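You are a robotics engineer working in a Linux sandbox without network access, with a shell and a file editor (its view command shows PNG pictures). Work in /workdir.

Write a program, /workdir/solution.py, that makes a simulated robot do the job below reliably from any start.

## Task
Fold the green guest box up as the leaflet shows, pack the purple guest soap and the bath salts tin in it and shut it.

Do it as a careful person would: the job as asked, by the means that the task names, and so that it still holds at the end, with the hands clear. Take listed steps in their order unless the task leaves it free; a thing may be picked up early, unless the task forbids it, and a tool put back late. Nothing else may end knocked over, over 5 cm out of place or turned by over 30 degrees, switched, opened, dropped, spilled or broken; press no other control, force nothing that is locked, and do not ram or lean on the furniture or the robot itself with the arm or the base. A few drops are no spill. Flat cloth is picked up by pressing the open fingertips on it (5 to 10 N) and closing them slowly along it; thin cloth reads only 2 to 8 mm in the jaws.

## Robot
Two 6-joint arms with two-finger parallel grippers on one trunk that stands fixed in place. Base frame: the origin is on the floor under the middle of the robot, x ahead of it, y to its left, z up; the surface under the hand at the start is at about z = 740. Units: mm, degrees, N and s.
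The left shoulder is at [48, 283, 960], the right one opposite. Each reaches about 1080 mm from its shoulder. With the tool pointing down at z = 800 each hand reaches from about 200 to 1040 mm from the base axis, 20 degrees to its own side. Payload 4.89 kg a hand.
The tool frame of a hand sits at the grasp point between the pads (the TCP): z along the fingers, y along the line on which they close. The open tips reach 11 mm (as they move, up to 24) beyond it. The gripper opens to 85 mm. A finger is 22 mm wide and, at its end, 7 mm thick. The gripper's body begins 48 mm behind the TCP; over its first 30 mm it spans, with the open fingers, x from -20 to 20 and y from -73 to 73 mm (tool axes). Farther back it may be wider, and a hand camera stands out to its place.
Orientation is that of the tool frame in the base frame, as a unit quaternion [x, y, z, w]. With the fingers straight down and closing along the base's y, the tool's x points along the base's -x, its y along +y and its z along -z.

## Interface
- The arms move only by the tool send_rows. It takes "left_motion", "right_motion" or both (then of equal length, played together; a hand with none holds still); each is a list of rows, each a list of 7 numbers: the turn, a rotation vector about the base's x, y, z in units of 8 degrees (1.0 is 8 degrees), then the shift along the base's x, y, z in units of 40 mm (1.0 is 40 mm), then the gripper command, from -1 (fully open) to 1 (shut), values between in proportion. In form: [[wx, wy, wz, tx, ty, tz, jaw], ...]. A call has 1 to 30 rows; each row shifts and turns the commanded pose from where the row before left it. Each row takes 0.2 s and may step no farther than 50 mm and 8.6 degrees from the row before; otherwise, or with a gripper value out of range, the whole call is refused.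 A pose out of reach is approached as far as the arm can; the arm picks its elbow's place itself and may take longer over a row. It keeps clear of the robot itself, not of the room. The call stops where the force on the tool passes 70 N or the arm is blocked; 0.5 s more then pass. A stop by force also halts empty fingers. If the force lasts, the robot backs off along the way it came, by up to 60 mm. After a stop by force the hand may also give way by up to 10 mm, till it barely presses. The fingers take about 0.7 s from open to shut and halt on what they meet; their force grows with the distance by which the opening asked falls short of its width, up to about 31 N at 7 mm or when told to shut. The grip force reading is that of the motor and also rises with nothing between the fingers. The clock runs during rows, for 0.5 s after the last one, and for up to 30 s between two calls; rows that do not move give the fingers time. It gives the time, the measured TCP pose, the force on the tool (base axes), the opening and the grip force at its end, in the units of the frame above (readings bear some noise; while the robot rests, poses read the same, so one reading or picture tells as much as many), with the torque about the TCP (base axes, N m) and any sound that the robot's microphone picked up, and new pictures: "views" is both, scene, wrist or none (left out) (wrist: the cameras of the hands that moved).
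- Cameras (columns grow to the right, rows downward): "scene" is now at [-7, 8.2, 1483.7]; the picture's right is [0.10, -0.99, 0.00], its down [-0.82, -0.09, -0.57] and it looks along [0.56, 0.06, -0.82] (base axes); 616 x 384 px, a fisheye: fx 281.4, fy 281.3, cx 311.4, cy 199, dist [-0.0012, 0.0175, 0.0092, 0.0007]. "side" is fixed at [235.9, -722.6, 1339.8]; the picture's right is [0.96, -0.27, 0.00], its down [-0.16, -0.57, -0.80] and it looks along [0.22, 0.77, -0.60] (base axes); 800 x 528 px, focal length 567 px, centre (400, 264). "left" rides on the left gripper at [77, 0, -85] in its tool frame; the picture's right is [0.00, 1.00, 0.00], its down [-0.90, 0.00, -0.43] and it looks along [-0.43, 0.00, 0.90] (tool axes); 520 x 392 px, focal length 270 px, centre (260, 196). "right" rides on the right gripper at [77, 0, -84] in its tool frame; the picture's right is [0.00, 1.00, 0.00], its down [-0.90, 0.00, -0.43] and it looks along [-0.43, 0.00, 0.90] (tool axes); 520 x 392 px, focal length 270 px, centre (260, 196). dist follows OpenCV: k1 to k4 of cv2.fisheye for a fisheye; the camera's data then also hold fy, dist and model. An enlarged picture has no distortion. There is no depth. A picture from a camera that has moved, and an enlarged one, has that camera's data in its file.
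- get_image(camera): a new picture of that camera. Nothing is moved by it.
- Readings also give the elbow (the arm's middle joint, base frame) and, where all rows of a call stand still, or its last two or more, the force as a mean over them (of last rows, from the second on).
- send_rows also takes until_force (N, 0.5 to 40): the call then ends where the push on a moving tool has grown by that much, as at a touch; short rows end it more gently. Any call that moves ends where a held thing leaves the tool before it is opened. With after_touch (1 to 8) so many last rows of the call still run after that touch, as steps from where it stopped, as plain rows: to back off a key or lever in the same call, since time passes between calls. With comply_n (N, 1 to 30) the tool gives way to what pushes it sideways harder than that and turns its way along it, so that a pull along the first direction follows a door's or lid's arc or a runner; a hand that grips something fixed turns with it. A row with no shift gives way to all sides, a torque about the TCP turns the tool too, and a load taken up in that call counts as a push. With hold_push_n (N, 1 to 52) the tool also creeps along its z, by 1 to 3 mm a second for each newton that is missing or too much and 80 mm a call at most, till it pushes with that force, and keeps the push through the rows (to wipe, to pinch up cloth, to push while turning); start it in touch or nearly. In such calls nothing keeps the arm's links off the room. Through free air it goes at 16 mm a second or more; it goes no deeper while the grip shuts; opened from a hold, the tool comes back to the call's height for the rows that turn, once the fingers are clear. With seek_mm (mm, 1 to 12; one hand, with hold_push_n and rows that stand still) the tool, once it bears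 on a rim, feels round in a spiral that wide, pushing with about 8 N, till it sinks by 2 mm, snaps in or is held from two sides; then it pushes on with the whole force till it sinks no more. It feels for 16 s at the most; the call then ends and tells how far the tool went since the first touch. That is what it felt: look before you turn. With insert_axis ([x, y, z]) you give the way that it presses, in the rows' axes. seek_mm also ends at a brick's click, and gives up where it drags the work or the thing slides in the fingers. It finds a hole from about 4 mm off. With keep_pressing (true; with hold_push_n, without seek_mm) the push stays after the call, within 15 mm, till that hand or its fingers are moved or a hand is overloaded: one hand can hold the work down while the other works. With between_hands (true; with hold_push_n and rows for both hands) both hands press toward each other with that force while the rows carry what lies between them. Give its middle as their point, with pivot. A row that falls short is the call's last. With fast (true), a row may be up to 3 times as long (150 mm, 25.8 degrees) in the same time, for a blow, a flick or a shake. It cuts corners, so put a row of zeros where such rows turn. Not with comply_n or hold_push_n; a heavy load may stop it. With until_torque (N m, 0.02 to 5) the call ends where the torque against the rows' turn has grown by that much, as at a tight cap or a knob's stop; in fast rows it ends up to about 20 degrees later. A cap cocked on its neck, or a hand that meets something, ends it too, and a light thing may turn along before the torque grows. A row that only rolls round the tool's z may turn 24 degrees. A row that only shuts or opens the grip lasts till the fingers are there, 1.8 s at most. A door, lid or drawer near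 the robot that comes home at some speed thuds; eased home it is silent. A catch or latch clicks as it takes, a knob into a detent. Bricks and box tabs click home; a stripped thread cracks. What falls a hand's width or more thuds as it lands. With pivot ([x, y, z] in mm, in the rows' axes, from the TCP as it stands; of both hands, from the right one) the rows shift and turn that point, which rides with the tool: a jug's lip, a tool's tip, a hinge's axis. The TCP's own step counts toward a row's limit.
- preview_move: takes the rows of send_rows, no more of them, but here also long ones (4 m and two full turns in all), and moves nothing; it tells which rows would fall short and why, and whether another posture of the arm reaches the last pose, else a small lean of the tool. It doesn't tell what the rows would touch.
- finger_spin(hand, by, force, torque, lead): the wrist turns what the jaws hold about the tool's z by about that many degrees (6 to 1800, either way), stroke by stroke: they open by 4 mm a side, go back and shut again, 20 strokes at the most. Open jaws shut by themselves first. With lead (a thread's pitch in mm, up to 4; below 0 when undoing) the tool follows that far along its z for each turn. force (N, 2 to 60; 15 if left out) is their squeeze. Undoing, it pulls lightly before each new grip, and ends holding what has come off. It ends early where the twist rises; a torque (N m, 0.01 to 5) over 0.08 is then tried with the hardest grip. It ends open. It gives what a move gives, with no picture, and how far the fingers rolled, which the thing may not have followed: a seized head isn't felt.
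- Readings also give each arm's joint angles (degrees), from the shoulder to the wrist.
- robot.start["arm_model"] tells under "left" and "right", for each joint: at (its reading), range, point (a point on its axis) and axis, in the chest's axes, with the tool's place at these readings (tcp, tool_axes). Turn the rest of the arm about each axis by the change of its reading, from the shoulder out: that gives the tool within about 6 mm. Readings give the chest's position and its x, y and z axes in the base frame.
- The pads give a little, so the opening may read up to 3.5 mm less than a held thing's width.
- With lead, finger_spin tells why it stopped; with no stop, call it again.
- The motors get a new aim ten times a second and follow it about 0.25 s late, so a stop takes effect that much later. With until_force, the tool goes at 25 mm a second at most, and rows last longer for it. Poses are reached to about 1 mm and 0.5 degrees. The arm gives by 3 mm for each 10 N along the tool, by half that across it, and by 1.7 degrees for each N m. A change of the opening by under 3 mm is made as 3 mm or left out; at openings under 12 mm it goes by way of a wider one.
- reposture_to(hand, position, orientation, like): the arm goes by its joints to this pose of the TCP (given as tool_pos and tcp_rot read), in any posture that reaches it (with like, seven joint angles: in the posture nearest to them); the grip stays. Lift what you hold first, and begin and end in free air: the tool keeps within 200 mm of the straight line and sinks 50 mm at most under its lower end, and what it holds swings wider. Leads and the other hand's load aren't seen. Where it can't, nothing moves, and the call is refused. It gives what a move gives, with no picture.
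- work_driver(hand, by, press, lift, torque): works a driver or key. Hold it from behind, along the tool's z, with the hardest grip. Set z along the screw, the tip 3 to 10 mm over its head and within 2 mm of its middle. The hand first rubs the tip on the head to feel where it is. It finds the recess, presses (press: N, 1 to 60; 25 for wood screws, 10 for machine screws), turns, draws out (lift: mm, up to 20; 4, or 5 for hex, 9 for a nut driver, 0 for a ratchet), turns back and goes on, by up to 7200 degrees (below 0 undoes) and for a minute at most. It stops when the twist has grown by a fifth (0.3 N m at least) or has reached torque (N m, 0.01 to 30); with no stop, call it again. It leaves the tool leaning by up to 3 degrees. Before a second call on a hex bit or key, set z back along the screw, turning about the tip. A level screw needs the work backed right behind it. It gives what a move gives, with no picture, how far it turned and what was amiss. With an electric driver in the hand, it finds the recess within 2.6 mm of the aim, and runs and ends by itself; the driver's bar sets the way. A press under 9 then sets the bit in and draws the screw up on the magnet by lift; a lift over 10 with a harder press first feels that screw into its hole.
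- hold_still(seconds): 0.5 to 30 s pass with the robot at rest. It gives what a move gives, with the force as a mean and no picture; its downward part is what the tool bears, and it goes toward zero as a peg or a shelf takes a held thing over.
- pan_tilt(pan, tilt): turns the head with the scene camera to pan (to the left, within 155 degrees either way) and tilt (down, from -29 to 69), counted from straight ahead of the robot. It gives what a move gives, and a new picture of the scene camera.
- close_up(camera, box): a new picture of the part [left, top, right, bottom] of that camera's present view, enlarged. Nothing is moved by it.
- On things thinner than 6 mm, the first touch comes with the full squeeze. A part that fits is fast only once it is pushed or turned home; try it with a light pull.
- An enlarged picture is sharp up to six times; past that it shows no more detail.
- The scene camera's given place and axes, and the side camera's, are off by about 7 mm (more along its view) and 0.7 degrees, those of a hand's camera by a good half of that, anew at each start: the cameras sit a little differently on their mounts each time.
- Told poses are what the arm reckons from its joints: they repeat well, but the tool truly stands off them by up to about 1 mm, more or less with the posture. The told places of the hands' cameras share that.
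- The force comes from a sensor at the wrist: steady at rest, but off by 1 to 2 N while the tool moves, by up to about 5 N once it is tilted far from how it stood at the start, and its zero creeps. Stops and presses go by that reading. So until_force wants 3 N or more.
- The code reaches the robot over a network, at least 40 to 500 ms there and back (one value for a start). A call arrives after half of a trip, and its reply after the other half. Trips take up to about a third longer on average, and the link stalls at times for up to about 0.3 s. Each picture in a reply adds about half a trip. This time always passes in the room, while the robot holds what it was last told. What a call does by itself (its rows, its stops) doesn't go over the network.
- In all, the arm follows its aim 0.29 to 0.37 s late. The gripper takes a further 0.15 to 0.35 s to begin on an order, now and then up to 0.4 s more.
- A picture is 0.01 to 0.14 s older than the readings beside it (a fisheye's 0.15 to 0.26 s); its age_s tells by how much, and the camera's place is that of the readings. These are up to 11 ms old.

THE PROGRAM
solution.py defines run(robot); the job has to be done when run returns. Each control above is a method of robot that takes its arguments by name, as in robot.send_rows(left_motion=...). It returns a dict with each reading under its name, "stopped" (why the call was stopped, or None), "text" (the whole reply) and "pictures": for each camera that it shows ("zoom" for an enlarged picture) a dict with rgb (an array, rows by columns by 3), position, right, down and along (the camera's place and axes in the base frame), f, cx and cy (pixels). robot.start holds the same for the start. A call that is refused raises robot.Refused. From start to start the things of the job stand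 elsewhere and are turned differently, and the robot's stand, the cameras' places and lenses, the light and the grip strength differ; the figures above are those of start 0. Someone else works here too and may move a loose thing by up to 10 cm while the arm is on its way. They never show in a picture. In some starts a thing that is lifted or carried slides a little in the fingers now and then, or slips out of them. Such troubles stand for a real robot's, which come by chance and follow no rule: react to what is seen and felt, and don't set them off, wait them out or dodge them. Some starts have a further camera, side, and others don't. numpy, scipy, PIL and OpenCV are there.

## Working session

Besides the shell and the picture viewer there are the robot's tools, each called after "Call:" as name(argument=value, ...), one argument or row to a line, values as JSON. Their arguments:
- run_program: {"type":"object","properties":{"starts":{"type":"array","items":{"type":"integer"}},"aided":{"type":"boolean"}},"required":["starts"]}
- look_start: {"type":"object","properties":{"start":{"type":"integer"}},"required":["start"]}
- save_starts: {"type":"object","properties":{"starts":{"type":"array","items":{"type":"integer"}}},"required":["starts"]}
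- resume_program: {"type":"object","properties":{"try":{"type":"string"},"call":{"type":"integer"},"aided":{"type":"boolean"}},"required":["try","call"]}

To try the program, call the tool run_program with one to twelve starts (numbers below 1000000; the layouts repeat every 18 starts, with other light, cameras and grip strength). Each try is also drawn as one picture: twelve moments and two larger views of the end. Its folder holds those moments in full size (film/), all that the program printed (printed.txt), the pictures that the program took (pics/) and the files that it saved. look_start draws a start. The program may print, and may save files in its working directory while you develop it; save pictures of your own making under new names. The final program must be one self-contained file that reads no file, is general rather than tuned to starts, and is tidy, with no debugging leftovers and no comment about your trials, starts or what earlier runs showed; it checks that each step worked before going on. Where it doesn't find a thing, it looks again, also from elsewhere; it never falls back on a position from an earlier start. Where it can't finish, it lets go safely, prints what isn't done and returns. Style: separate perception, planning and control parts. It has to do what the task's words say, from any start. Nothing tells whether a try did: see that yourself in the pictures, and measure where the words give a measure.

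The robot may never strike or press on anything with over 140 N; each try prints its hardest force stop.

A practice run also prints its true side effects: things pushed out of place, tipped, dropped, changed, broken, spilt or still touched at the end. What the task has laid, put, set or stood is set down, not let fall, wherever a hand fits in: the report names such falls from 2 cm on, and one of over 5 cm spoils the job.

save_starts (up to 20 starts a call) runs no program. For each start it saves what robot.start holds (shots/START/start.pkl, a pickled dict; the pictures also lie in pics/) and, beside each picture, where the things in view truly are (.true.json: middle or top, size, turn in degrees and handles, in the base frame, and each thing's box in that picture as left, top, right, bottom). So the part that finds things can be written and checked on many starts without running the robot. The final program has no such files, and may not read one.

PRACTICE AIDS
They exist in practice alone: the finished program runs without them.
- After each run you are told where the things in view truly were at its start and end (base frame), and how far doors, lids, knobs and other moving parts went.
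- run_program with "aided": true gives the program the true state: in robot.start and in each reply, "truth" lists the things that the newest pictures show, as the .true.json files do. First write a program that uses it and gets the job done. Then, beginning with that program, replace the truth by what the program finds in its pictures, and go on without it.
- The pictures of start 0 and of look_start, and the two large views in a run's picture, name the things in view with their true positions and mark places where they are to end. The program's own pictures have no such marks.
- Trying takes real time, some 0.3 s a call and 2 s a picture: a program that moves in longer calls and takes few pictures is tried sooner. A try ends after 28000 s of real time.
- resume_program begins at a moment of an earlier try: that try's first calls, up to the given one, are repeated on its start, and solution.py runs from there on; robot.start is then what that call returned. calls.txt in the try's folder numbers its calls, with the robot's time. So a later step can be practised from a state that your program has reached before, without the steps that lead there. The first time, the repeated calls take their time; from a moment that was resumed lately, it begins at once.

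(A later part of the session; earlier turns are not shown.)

View /workdir/runs/028_start0/film.png

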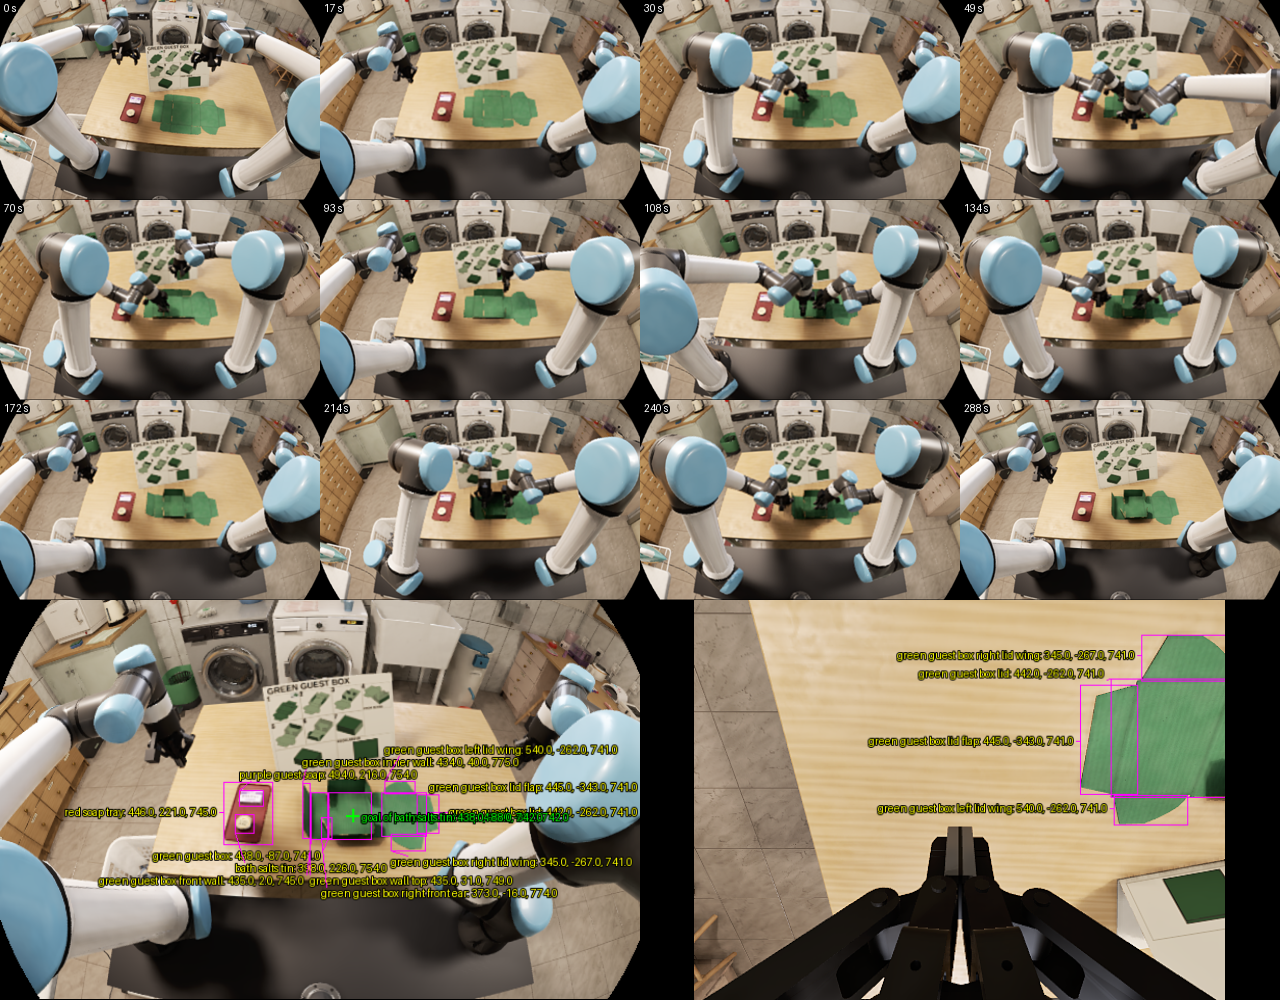

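```bash
cd /workdir && grep -h -A12 "DRAG" runs/028_start{4,13,6,2,9}/log.txt | grep -E "DRAG|LOC" | cut -c1-120 | grep -A1 DRAG | grep -v "^--"; sed -n '55,59p' runs/028_start4/calls.txt | cut -c1-400; cat runs/028_start4/printed.txt | head -5
```

```text
#18 DRAG left (39.0 -1.2 36.0)
#23 LOC err(-1.7 -1.8 -0.1) truemoved(-14.0 -8.8 -28.1)  0.3s
#25 DRAG left (15.1 -8.0 28.1)
#30 LOC err(-1.9 -1.6 -0.1) truemoved(-5.7 1.0 -24.2)  0.2s
#44 DRAG left (-5.4 20.3 30.6)
#50 LOC err(0 -1.9 0) truemoved(-1.4 -15.8 -28.8) FS=73 NS=73 0.2s
#52 DRAG left (-9.4 -3.7 31.8)
#57 LOC err(-0.5 -2.0 -0.2) truemoved(6.5 7.6 -28.8) FS=73 NS=73 0.2s
#59 DRAG left (-2.3 -9.7 28.8)
#64 LOC err(-0.7 -1.7 -0.1) truemoved(5.2 7.8 -28.1) FS=73 NS=73 0.2s
#78 DRAG left (1.4 -8.6 27.9)
#83 LOC err(-0.8 -1.9 0) truemoved(4.2 10.0 -27.3) FS=73 NS=73 0.2s
#85 DRAG left (2.9 10.6 27.3)
#90 LOC err(-0.2 -1.8 0) truemoved(-4.8 -7.7 -27.1) FS=73 NS=73 0.2s
#92 DRAG left (2.4 10.9 27.2)
#98 LOC err(-0.3 -2.0 -0.1) truemoved(-5.1 -7.6 -26.8) FS=73 NS=73 0.2s
#112 DRAG left (3.2 10.2 26.8)
#117 LOC err(-0.3 -2.0 0.1) truemoved(-5.2 -7.7 -26.7) FS=73 NS=73 0.2s
#119 DRAG left (3.0 11.0 26.6)
#124 LOC err(-0.1 -1.8 0.0) truemoved(-4.9 -7.6 -26.4) FS=73 NS=73 0.2s
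#126 DRAG left (2.7 10.3 26.4)
#131 LOC err(-0.3 -1.8 0) truemoved(-5.0 -7.7 -26.2) FS=73 NS=73 0.2s
#18 DRAG left (54.1 41.4 -25.3)
#23 LOC err(-0.1 -1.7 -0.3) truemoved(-9.9 -1.0 11.9)  0.1s
#25 DRAG left (10.4 1.6 -12.0)
#30 LOC err(-1.0 -1.7 0.2) truemoved(-3.8 3.0 9.7)  0.1s
#32 DRAG left (4.2 -1.5 -9.8)
#37 LOC err(-0.9 -1.5 0.2) truemoved(-2.6 4.1 9.3)  0.1s
#54 DRAG left (-4.5 -2.5 -9.8)
#59 LOC err(-1.5 -1.3 0.3) truemoved(4.8 5.0 9.4) NS=73 0.1s
#61 DRAG left (-3.9 -2.4 -9.7)
#66 LOC err(-1.6 -2.0 0.3) truemoved(3.8 5.1 9.4) NS=73 0.1s
#68 DRAG left (-2.7 -3.0 -9.7)
#73 LOC err(-0.9 -1.8 0.4) truemoved(3.4 5.1 9.3) NS=73 0.1s
#89 DRAG left (8.9 -2.5 -9.3)
#96 LOC err(-0.6 -2.3 0.0) truemoved(0.6 1.9 0) FS=73 NS=73 0.1s
#96 DRAG left (8.9 -2.2 -9.3)
#101 LOC FAIL truemoved(-4.2 4.4 7.8) FS=73 NS=73 0.2s
#103 DRAG left (3.7 -4.8 -7.8)
#108 LOC FAIL truemoved(-3.0 3.5 7.1) FS=73 NS=73 0.2s
#110 DRAG left (3.2 -2.2 -7.3)
#115 LOC FAIL truemoved(-2.9 3.8 7.1) FS=73 NS=73 0.2s
#127 DRAG left (-21.4 -22.2 -1.2)
#132 LOC err(0.2 -1.6 0.0) truemoved(5.5 3.8 1.0) FS=73 NBE=84 NS=70 0.1s
#187 DRAG left (52.2 113.4 -15.0)
#192 LOC err(1.8 0.4 -0.3) truemoved(-9.4 -17.7 1.3) FBE=84 FFE=90 FS=91 FW=90 IW=93 NBE=81 NFE=90 NS=91 WT=86 0.1s
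#194 DRAG left (11.5 15.3 -1.1)
#199 LOC err(1.1 1.2 -0.3) truemoved(-3.4 -4.2 0.2) FBE=84 FFE=90 FS=91 FW=90 IW=93 NBE=81 NFE=90 NS=91 WT=86 0.1s
#18 DRAG left (0.1 -20.6 -3.1)
#23 LOC err(-0.2 0.2 0.2) truemoved(-0.2 1.8 0.7)  0.1s
#99 DRAG left (31.1 35.3 9.8)
#104 LOC err(2.2 1.4 -0.3) truemoved(-6.2 -8.5 -6.3) FBE=81 FFE=90 FS=91 FW=90 IW=92 NBE=80 NFE=90 NS=91 WT=87 0.1s
#145 DRAG left (4.2 7.2 6.4)
#150 LOC err(2.2 1.4 -0.5) truemoved(-4.7 -5.9 -5.2) FBE=81 FFE=90 FS=91 FW=90 IW=92 NBE=80 NFE=90 NS=91 WT=87 0.1s
#68 DRAG right (20.6 -18.1 -14.6)
#73 LOC err(-1.2 3.0 -0.4) truemoved(-6.8 7.2 8.2) FBE=83 FFE=83 FS=71 NBE=85 NFE=84 NS=70 0.1s
55 106.9 s send_rows
56 107.2 s get_image
57 109.0 s send_rows
58 109.2 s get_image
59 111.8 s send_rows
Gave up folding the near back ear in: the near back ear does not stand. Not done: folding the near back ear in, folding the far back ear in, folding the near front ear in, folding the far front ear in, lifting the inner wall, locking the front wall, folding the near wing up, folding the far wing up, folding the flap up, making room for the lid, packing the soap, packing the tin, shutting the lid.
```

```bash
cd /workdir && for s in 2 6 9; do echo "== $s"; grep -E "==|!!|draw_sides|roll_front|seat_tabs|DRAG" runs/028_start$s/log.txt | sed -n '/roll_front_wall  t/,$p' | cut -c1-150 | head -19; done; for s in 2 6; do sed -n '/== fold_edge near wing/,$p' runs/028_start$s/log.txt | grep -E "LOC|feel_|lift_edge|!!|fold_edge" | cut -c1-150 | head -18; done
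```

```text
== 2
#77 == roll_front_wall  t0
  #78 roll_front_wall t144 L(-0.3 184.9 20.1) e(-0.2 -1.1 0.1) F(0 0 -0) w0.0
  #79 roll_front_wall t148 L(-0.4 179.7 5.5) e(-0.3 -0.2 0.0) F(0 0 0) w0.0
  #81 roll_front_wall t152 R(0.6 -62.5 109.8) e(0.6 -0.5 -0.9) F(0 1 0) w85.0
  #83 draw_sides t154 R(0.8 -62.5 68.2) e(0.8 -0.5 -0.5) F(-0 1 1) w85.0
  #84 draw_sides t162 R(1.8 -61.5 44.2) e(1.9 0.4 4.6) F(1 -0 15) w50.7
  #86 roll_front_wall t170 L(0.2 56.1 24.3) e(0.2 -0.7 1.0) F(1 -3 2) w12.5
  #89 seat_tabs t176 L(-26.3 57.9 19.4) e(0.4 -0.9 -0.2) F(2 1 -2) w7.3
  #90 seat_tabs t178 L(-26.4 59.4 19.7) e(0.3 -0.8 0.1) F(3 -1 -2) w6.8
  #91 seat_tabs t179 L(-26.5 59.3 18.4) e(0.4 -0.9 3.8) F(-2 0 12) w7.3
  #92 seat_tabs t180 L(-25.9 59.4 16.8) e(0.8 -0.9 6.4) F(-1 1 20) w7.3
  #93 seat_tabs t182 L(-25.4 59.4 14.3) e(1.1 -0.9 8.1) F(-3 2 26) w7.5 heard: click, click
  #94 seat_tabs t184 L(-26.3 58.0 99.9) e(-0.1 -0.7 -0.6) F(0 -0 -2) w29.9
#97 == fold_edge near wing t0
#99 DRAG left (31.1 35.3 9.8)
#139 !! Trouble the edge of the near wing could not be lifted 
#143 == fold_edge near wing t261
#145 DRAG left (4.2 7.2 6.4)
#185 !! Trouble the edge of the near wing could not be lifted 
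== 6
#164 == roll_front_wall  t0
  #165 roll_front_wall t293 L(0.4 186.9 19.3) e(0.5 0.8 -0.7) F(-0 1 0) w0.0
  #166 roll_front_wall t298 L(0.4 181.0 5.1) e(0.5 1.0 -0.4) F(-0 1 1) w0.0
  #168 roll_front_wall t301 R(-0.6 -61.7 110.3) e(-0.6 0.3 -0.4) F(-0 0 0) w85.0
  #170 draw_sides t302 R(-0.3 -62.0 68.7) e(-0.3 0 0) F(-0 0 -0) w85.0
  #171 draw_sides t321 R(0.7 -62.3 42.2) e(0.6 -0.2 2.6) F(2 -0 8) w50.8
  #173 roll_front_wall t327 L(0.1 57.2 23.4) e(0.1 0.3 0.1) F(-0 -1 -0) w12.4
  #175 seat_tabs t332 L(-25.9 59.7 20.6) e(0.8 0.9 1.0) F(-0 3 5) w9.9
  #176 seat_tabs t333 L(-26.3 60.4 20.0) e(0.4 0.3 0.5) F(2 1 4) w7.6
  #177 seat_tabs t334 L(-26.2 60.5 18.5) e(0.6 0.5 3.9) F(0 2 12) w7.6
  #178 seat_tabs t336 L(-26.0 60.4 17.1) e(0.5 0.4 6.8) F(-4 4 22) w7.6
  #179 seat_tabs t337 L(-25.5 60.3 15.7) e(0.9 0.1 9.6) F(-5 4 30) w8.5
  #180 seat_tabs t338 L(-24.9 60.4 14.0) e(1.3 0.1 12.1) F(-7 8 38) w8.1
  #181 seat_tabs t339 L(-24.1 60.2 12.5) e(1.8 0 14.8) F(-7 9 47) w8.1 heard: click, click
  #182 seat_tabs t342 L(-26.3 58.8 100.6) e(-0.1 0.1 0.1) F(-1 0 2) w30.4
#185 == fold_edge near wing t0
#187 DRAG left (52.2 113.4 -15.0)
#194 DRAG left (11.5 15.3 -1.1)
#234 !! Trouble the edge of the near wing could not be lifted 
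== 9
#86 == roll_front_wall  t0
  #87 roll_front_wall t159 L(-2.0 186.5 19.2) e(-1.9 0.5 -0.8) F(0 1 -0) w0.0
  #88 roll_front_wall t163 L(-2.0 181.5 4.2) e(-1.9 1.6 -1.3) F(0 1 1) w0.0
  #90 roll_front_wall t167 R(0.1 -61.6 110.3) e(0.1 0.4 -0.4) F(0 0 0) w85.0
  #92 draw_sides t168 R(0.4 -62.1 68.1) e(0.3 -0.1 -0.6) F(0 -1 0) w85.0
  #93 draw_sides t182 R(1.2 -61.3 44.4) e(1.0 0.8 4.9) F(0 -1 14) w50.0
  #94 roll_front_wall t186 L(-1.6 58.6 22.1) e(-1.6 1.8 -1.2) F(0 -0 0) w12.0
  #95 seat_tabs t189 L(-28.0 60.9 18.6) e(-1.2 2.1 -1.1) F(0 0 -1) w8.4
  #96 seat_tabs t191 L(-28.3 61.8 18.3) e(-1.5 1.6 -1.3) F(0 -0 -2) w4.8
  #97 seat_tabs t192 L(-27.5 61.8 14.2) e(-0.8 1.6 -0.3) F(2 1 3) w4.8
  #98 seat_tabs t193 L(-25.9 61.7 11.4) e(0.5 1.5 1.2) F(3 1 6) w4.8
  #99 seat_tabs t195 L(-24.6 60.8 9.7) e(1.9 0.9 3.4) F(2 1 15) w2.8
  #100 seat_tabs t196 L(-24.6 60.8 9.3) e(1.9 0.9 7.0) F(-0 1 27) w2.8
  #101 seat_tabs t198 L(-24.6 60.8 9.2) e(1.9 0.9 10.9) F(-2 2 38) w2.8
  #102 seat_tabs t200 L(-27.9 60.6 98.8) e(-1.8 1.8 -1.6) F(0 -0 -2) w30.0
#102 !! Trouble the tabs did not click into their slots 
#106 == roll_front_wall  t210
  #111 roll_front_wall t219 L(-1.6 188.2 19.0) e(-1.6 2.2 -1.0) F(0 0 -1) w0.0
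  #112 roll_front_wall t223 L(-1.4 182.2 3.8) e(-1.4 2.3 -1.7) F(0 0 -0) w0.0
#97 == fold_edge near wing t0
#99 LOC err(2.4 1.3 -0.3) truemoved(-0.4 -2.1 -0.2) FBE=81 FFE=90 FS=91 FW=90 IW=92 NBE=80 NFE=90 NS=91 WT=87 0.1s
#104 LOC err(2.2 1.4 -0.3) truemoved(-6.2 -8.5 -6.3) FBE=81 FFE=90 FS=91 FW=90 IW=92 NBE=80 NFE=90 NS=91 WT=87 0.1s
#106 LOC err(0.3 0.4 0.2) truemoved(-2.1 -1.4 0.2) FBE=81 FFE=90 FS=91 IW=92 NBE=80 NS=91 WT=87 0.1s
  #109 fold_edge t209 R(-145.4 -189.4 99.9) e(-1.4 0.7 -0.6) F(-0 0 1) w23.9
#110 LOC err(0.4 -0.9 0.1) truemoved(-0.3 -0.5 -0.2) FBE=81 FFE=90 FS=91 IW=92 NBE=80 NS=91 WT=87 0.1s
  #111 feel_table t210 R(-144.6 -189.0 26.6) e(-0.6 1.0 21.1) F(-0 1 0) w23.9
  #112 feel_table t211 R(-144.7 -189.1 26.5) e(-0.8 0.9 49.5) F(-0 1 1) w23.9
  #113 lift_edge t213 R(-137.0 -189.4 54.9) e(-1.0 0.6 49.2) F(-0 1 0) w23.9
  #114 lift_edge t214 R(-145.2 -189.0 150.1) e(-1.3 1.0 49.6) F(-0 0 0) w23.9
#115 LOC err(1.0 -1.0 0.1) truemoved(-0.4 0.9 -0.1) FBE=81 FFE=90 FS=91 IW=92 NBE=80 NS=91 WT=87 0.1s
  #116 feel_table t216 R(-144.6 -189.4 54.7) e(-0.7 0.6 49.2) F(-0 1 0) w23.9
  #117 feel_table t217 R(-145.2 -189.3 24.4) e(-1.2 0.7 75.5) F(-0 1 1) w23.9
  #118 lift_edge t219 R(-136.6 -189.5 50.8) e(-0.7 0.5 75.6) F(-1 0 0) w23.9
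  #119 lift_edge t221 R(-144.7 -189.5 175.7) e(-0.8 0.5 75.2) F(-0 0 0) w23.9
#120 LOC err(1.1 -1.4 0.0) truemoved(-1.0 1.0 -0.1) FBE=81 FFE=90 FS=91 IW=92 NBE=80 NS=91 WT=87 0.1s
  #121 feel_table t223 R(-144.7 -189.3 80.6) e(-0.7 0.7 75.1) F(0 -0 1) w23.9
  #122 feel_table t224 R(-145.1 -189.4 25.6) e(-1.1 0.6 102.6) F(-0 1 1) w23.9
#185 == fold_edge near wing t0
#187 LOC err(1.0 1.0 -0.3) truemoved(-0.6 0.0 -0.1) FBE=84 FFE=90 FS=91 FW=90 IW=93 NBE=81 NFE=90 NS=91 WT=86 0.1s
#192 LOC err(1.8 0.4 -0.3) truemoved(-9.4 -17.7 1.3) FBE=84 FFE=90 FS=91 FW=90 IW=93 NBE=81 NFE=90 NS=91 WT=86 0.1s
#194 LOC err(1.4 0.4 -0.2) truemoved(-1.8 -0.4 0.3) FBE=84 FFE=90 FS=91 FW=90 IW=93 NBE=81 NFE=90 NS=91 WT=86 0.1s
#199 LOC err(1.1 1.2 -0.3) truemoved(-3.4 -4.2 0.2) FBE=84 FFE=90 FS=91 FW=90 IW=93 NBE=81 NFE=90 NS=91 WT=86 0.1s
#201 LOC err(-0.3 -1.1 0) truemoved(-1.0 -1.1 0.2) FBE=84 FFE=90 FS=91 NBE=81 NS=91 WT=86 0.1s
  #204 fold_edge t379 R(-145.3 -191.2 100.7) e(-1.6 -1.3 0.2) F(0 0 -0) w23.9
#205 LOC err(0.8 -1.4 -0.1) truemoved(0.3 1.1 0.0) FBE=84 FFE=90 FS=91 IW=93 NBE=81 NS=91 WT=86 0.1s
  #206 feel_table t380 R(-144.4 -190.8 9.2) e(-0.7 -0.9 3.7) F(0 0 0) w23.9
  #207 feel_table t382 R(-144.4 -190.8 9.2) e(-0.7 -0.9 14.8) F(0 0 1) w23.9
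  #208 lift_edge t383 R(-137.0 -190.6 20.9) e(-1.2 -0.8 15.1) F(-0 0 -0) w23.9
  #209 lift_edge t385 R(-145.0 -190.6 115.4) e(-1.2 -0.7 14.9) F(-0 0 -0) w23.9
#210 LOC err(0.5 -1.8 -0.1) truemoved(-0.8 1.4 0.1) FBE=84 FFE=90 FS=91 IW=93 NBE=81 NS=91 WT=86 0.1s
  #211 feel_table t387 R(-144.0 -191.0 20.5) e(-0.2 -1.1 15.0) F(-0 -0 0) w23.9
  #212 feel_table t388 R(-144.4 -191.1 10.3) e(-0.6 -1.2 27.2) F(0 0 1) w23.9
  #213 lift_edge t390 R(-136.2 -190.7 22.9) e(-0.4 -0.8 27.6) F(-0 0 -0) w23.9
  #214 lift_edge t392 R(-144.9 -190.6 128.0) e(-1.1 -0.7 27.5) F(-0 0 -0) w23.9
#215 LOC err(0.6 -2.1 -0.1) truemoved(-0.3 1.8 0.1) FBE=84 FFE=90 FS=91 IW=93 NBE=81 NS=91 WT=86 0.1s
```

```bash
cd /workdir && ls runs | tr '\n' ' '; for r in runs/01[5-9]* runs/020*; do echo $r; grep -E "ANG|LOC|raise1|roll|draw|inner up" $r/log.txt | grep -E "FW|IW|raise1|roll|draw" | cut -c1-140 | head -12; done; grep -hE "^#(8[0-9]|9[0-9]) LOC" runs/028_start{2,9}/log.txt | grep IW | cut -c1-130; grep -hE "^#16[0-9] LOC" runs/028_start6/log.txt | cut -c1-130
```

```text
002_start0 003_start0 004_start0 005_start0 006_start0 007_start0 008_start0 008_start1 008_start14 008_start15 008_start7 009_start0 010_start0 010_start11 010_start3 011_start0 011_start3 012_start3 013_start0 013_start3 014_start0 014_start11 014_start3 015_start3 016_start3 017_start3 018_start3 019_start3 020_start3 021_start3 022_start3 023_start3 024_start3 025_start3 026_start3 027_start3 028_start0 028_start13 028_start2 028_start4 028_start6 028_start9 runs/015_start3
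#7 lifted ANG IW=23 LBE=88 LFE=84 LS=72 RBE=85 RFE=84 RS=73 WT=1
#9 raise1 t108 L(1.1 111.0 75.9) e(1.2 1.2 0.8) F(-1 1 0) 
#10 45/52 ANG FW=36 IW=54 LBE=88 LFE=84 LS=72 RBE=85 RFE=84 RS=73 WT=13
#12 90/60 ANG FW=90 IW=50 LBE=88 LFE=100 LS=73 RBE=85 RFE=99 RS=74 WT=10
#14 roll1 t113 L(1.7 42.5 56.3) e(1.6 -0.6 13.6) F(-0 1 29) 2d w47.3 
#15 90/105 ANG FW=96 IW=58 LBE=88 LFE=114 LS=77 RBE=85 RFE=114 RS=77 WT=15
#17 roll2 t115 L(1.9 41.9 56.7) e(1.8 -7.6 30.2) F(-4 -9 61) 5d w44.0 
#18 90/150 ANG FW=96 IW=66 LBE=88 LFE=117 LS=79 RBE=85 RFE=117 RS=79 WT=14
#21 90/178 ANG FW=74 IW=81 LBE=88 LFE=88 LS=78 RBE=85 RFE=88 RS=78 WT=11
#24 open ANG FW=72 IW=83 LBE=88 LFE=86 LS=79 RBE=85 RFE=86 RS=79 WT=11
#27 LOC moved (0.6 -0.3) -0.0 FW=52 IW=48 LBE=88 LFE=84 LS=75 RBE=85 RFE=84 RS=76 WT=3
#31 LOC moved (-0.1 0) -0.0 FW=52 IW=48 LBE=88 LFE=84 RBE=85 RFE=84 WT=3
runs/016_start3
#1 LOC moved (1.0 -0.9) -0.1 FW=36 IW=54 LBE=88 LFE=84 LS=72 RBE=85 RFE=84 RS=73 WT=13
#3 73/70 ANG FW=73 IW=60 LBE=88 LFE=84 LS=72 RBE=85 RFE=84 RS=73 WT=11
#4 roll1 t113 L(1.2 56.1 56.9) e(1.2 -1.5 6.9) F(-1 -5 14) w49.9 
#5 78/102 ANG FW=88 IW=67 LBE=88 LFE=105 LS=74 RBE=85 RFE=104 RS=75 WT=12
#7 roll2 t115 L(1.1 44.4 52.4) e(1.0 -4.9 13.9) F(-2 -10 28) 3d w42.0 
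#8 84/122 ANG FW=95 IW=72 LBE=88 LFE=119 LS=80 RBE=85 RFE=118 RS=80 WT=11
#10 roll3 t117 L(1.0 42.1 54.6) e(0.9 -7.4 26.8) F(-3 -8 54) 4d w33.7 
#11 89/146 ANG FW=95 IW=74 LBE=88 LFE=120 LS=81 RBE=85 RFE=119 RS=81 WT=12
#13 roll4 t119 L(1.7 42.7 57.2) e(1.6 -11.0 34.1) F(-2 6 10) 7d w28.4 stopped in row 3 (left hand): the held thing left the tool; the co
#14 roll4 t120 L(2.3 42.0 58.5) e(0.6 -0.8 1.9) F(-2 2 9) w16.1 R(1.7 -4.2 6.8) e(1.6 -1.5 9.8) F(-4 -2 33) w26.0 
#15 90/168 ANG FW=95 IW=77 LBE=88 LFE=122 LS=82 RBE=85 RFE=122 RS=82 WT=10
#17 90/178 ANG FW=99 IW=67 LBE=88 LFE=129 LS=78 RBE=85 RFE=129 RS=78 WT=9
runs/017_start3
#1 LOC moved (1.0 -0.9) -0.1 FW=36 IW=54 LBE=88 LFE=84 LS=72 RBE=85 RFE=84 RS=73 WT=13
#4 draw t117 R(-0.4 -61.4 39.2) e(-0.4 0.7 0.0) F(0 0 0) w48.4 
#5 drawn ANG FW=13 IW=26 LBE=87 LFE=84 LS=72 RBE=85 RFE=84 RS=73
#6 LOC moved (-2.5 -53.0) -0.5 FW=13 IW=26 LBE=87 LFE=84 LS=72 RBE=85 RFE=84 RS=73
#9 84/72 ANG FW=13 IW=26 LBE=87 LFE=84 LS=72 RBE=85 RFE=84 RS=73
#10 roll1 t123 L(0.7 46.3 45.2) e(0.6 1.2 2.4) F(-0 9 5) 2d w41.1 
#11 89/106 ANG FW=13 IW=26 LBE=87 LFE=84 LS=72 RBE=85 RFE=84 RS=73
#13 roll3 t126 L(0.5 50.9 27.2) e(0.5 -0.2 -0.4) F(0 0 0) w23.5 
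#14 90/146 ANG FW=13 IW=26 LBE=87 LFE=84 LS=72 RBE=85 RFE=84 RS=73
#16 roll4 t128 L(0.2 57.8 23.9) e(0.2 1.4 0.6) F(1 6 2) w11.7 
#17 90/168 ANG FW=13 IW=26 LBE=87 LFE=84 LS=72 RBE=85 RFE=84 RS=73
#19 90/178 ANG FW=13 IW=26 LBE=87 LFE=84 LS=72 RBE=85 RFE=84 RS=73
runs/018_start3
#1 LOC moved (1.0 -0.9) -0.1 FW=36 IW=54 LBE=88 LFE=84 LS=72 RBE=85 RFE=84 RS=73 WT=13
#5 draw t133 R(1.3 -61.9 44.1) e(1.1 0.4 4.5) F(1 0 12) w50.8 
#6 drawn ANG IW=26 LBE=88 LFE=84 LS=92 RBE=85 RFE=84 RS=92
#7 LOC moved (0.4 -0.3) -0.2 FW=3 IW=26 LBE=88 LFE=84 LS=91 RBE=85 RFE=84 RS=91
#9 raise1 t136 L(0.6 111.4 75.0) e(0.5 0.4 0.4) F(1 1 0) 
#10 LOC moved (0 -0.3) 0.0 BW=4 FW=28 IW=62 LBE=90 LFE=86 LS=90 RBE=87 RFE=86 RS=90 WT=13 ('TILT', 4)
#12 84/72 ANG FW=87 IW=58 LBE=88 LFE=90 LS=92 RBE=86 RFE=90 RS=92 WT=10
#13 roll1 t141 L(0.4 45.7 42.7) e(0.3 0.1 0.3) F(0 -1 3) w40.5 
#14 89/106 ANG FW=90 IW=92 LBE=88 LFE=90 LS=92 RBE=86 RFE=90 RS=92 WT=13
#16 roll3 t143 L(0.5 51.7 27.9) e(0.4 0.6 0.3) F(0 -2 2) w24.0 
#17 90/146 ANG FW=89 IW=135 LBE=88 LFE=90 LS=92 RBE=86 RFE=90 RS=92 WT=10
#19 roll4 t146 L(0.8 55.9 24.2) e(0.7 -0.9 0.9) F(1 -4 2) w13.6 
runs/019_start3
#1 LOC moved (1.0 -0.9) -0.1 FW=36 IW=54 LBE=88 LFE=84 LS=72 RBE=85 RFE=84 RS=73 WT=13
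#5 draw t133 R(1.1 -61.8 44.9) e(0.9 0.4 5.2) F(0 0 14) w51.3 
#6 drawn ANG IW=26 LBE=87 LFE=84 LS=92 RBE=85 RFE=84 RS=92 WT=1
#7 LOC moved (0 -0.5) -0.1 IW=26 LBE=87 LFE=84 LS=92 RBE=85 RFE=84 RS=92 WT=1
#8 raise1 t136 L(0.6 111.7 74.5) e(0.5 0.8 -0.1) F(0 2 0) 
#9 LOC moved (0.1 -0.3) -0.1 BW=4 FW=24 IW=66 LBE=90 LFE=86 LS=90 RBE=88 RFE=86 RS=90 WT=13 ('TILT', 5)
#10 roll t141 L(0.5 56.7 23.5) e(0.5 -0.1 0.2) F(0 -1 0) w14.1 stopped in row 14 (left hand): the held thing left the tool; the c
#11 roll t142 L(0.5 56.8 23.8) e(0 0.1 0.3) F(0 -1 0) w13.6 R(0.9 -61.4 42.9) e(0.7 0 3.1) F(0 2 10) w51.7 
#12 90/168 ANG FW=90 IW=135 LBE=88 LFE=90 LS=92 RBE=86 RFE=90 RS=92 WT=30
#15 loose ANG FW=90 IW=128 LBE=88 LFE=90 LS=92 RBE=86 RFE=90 RS=92 WT=47
#17 tilt ANG FW=90 IW=128 LBE=88 LFE=90 LS=92 RBE=86 RFE=90 RS=92 WT=47
#20 press ANG FW=90 IW=127 LBE=88 LFE=90 LS=92 RBE=86 RFE=90 RS=92 WT=49
runs/020_start3
#1 LOC moved (1.2 -0.6) -0.4 FW=90 IW=128 LBE=88 LFE=90 LS=92 RBE=86 RFE=90 RS=92 WT=47
#4 tilt ANG FW=90 IW=129 LBE=88 LFE=90 LS=92 RBE=86 RFE=90 RS=92 WT=44 ('TILT', 1)
#7 press ANG FW=90 IW=128 LBE=88 LFE=90 LS=92 RBE=86 RFE=90 RS=92 WT=46
#9 press ANG FW=90 IW=114 LBE=88 LFE=90 LS=92 RBE=86 RFE=90 RS=92 WT=61
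#11 press ANG FW=90 IW=103 LBE=88 LFE=90 LS=92 RBE=86 RFE=90 RS=92 WT=72
#13 press ANG FW=90 IW=101 LBE=88 LFE=90 LS=92 RBE=86 RFE=90 RS=92 WT=74
#15 closed ANG FW=90 IW=102 LBE=88 LFE=90 LS=92 RBE=86 RFE=90 RS=92 WT=75
#18 more ANG FW=90 IW=102 LBE=88 LFE=90 LS=92 RBE=86 RFE=90 RS=92 WT=75
#20 open ANG FW=90 IW=100 LBE=88 LFE=90 LS=92 RBE=86 RFE=90 RS=92 WT=52 ('TILT', 1)
#23 LOC moved (-2.6 -8.7) 1.8 FW=51 IW=70 LBE=96 LFE=89 LS=92 RBE=86 RFE=86 RS=82 WT=39
#27 LOC moved (0.1 0.0) -0.1 FW=49 IW=67 LBE=88 LFE=84 RBE=85 RFE=86 WT=38
#82 LOC err(-0.2 -0.4 0.1) truemoved(0.4 -1.4 -0.3) FBE=83 FFE=84 FS=71 FW=12 IW=26 NBE=84 NFE=83 NS=70 0.1s
#97 LOC err(0.4 2.1 0.2) truemoved(-6.9 3.1 0.7) FBE=81 FFE=90 FS=91 FW=90 IW=92 NBE=80 NFE=90 NS=91 WT=87 0.1s
#99 LOC err(2.4 1.3 -0.3) truemoved(-0.4 -2.1 -0.2) FBE=81 FFE=90 FS=91 FW=90 IW=92 NBE=80 NFE=90 NS=91 WT=87 0.1s
#86 LOC FAIL truemoved(0.4 -0.9 -0.1) FBE=83 FFE=83 FS=71 IW=26 NBE=85 NFE=84 NS=70 0.1s
#91 LOC err(-1.5 1.8 0) truemoved(0.4 -1.2 -0.3) FBE=83 FFE=83 FS=71 FW=12 IW=26 NBE=85 NFE=84 NS=70 0.0s
#164 LOC FAIL truemoved(0.4 -1.0 0.1) FBE=88 FFE=82 FS=70 IW=25 NBE=84 NFE=83 NS=70 0.1s
#169 LOC err(-1.0 -0.7 -0.2) truemoved(0.4 -1.6 -0.3) FBE=88 FFE=82 FS=70 FW=12 IW=26 NBE=84 NFE=83 NS=70 0.2s
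```

```bash
cd /workdir; wc -l src/* dev/*.py; ls runs | tail -20
```

```text
   114 src/1_geometry.py
   103 src/2_box.py
   255 src/3_perception.py
   353 src/4_planning.py
   231 src/5_control.py
   265 src/6_job.py
    48 dev/dry.py
    42 dev/dry2.py
    28 dev/e1.py
     7 dev/e10.py
     6 dev/e11.py
     6 dev/e12.py
     4 dev/e13.py
    22 dev/e2.py
    24 dev/e3.py
    52 dev/e4.py
     3 dev/e5.py
     4 dev/e6.py
    16 dev/e7.py
     4 dev/e8.py
    10 dev/e9.py
    35 dev/geo.py
   101 dev/hook.py
    41 dev/kin.py
   130 dev/lib.py
    11 dev/mont.py
    22 dev/rect.py
   157 dev/steps.py
    94 dev/steps2.py
     9 dev/summ.py
    21 dev/tv.py
  2218 total
014_start3
015_start3
016_start3
017_start3
018_start3
019_start3
020_start3
021_start3
022_start3
023_start3
024_start3
025_start3
026_start3
027_start3
028_start0
028_start13
028_start2
028_start4
028_start6
028_start9
```

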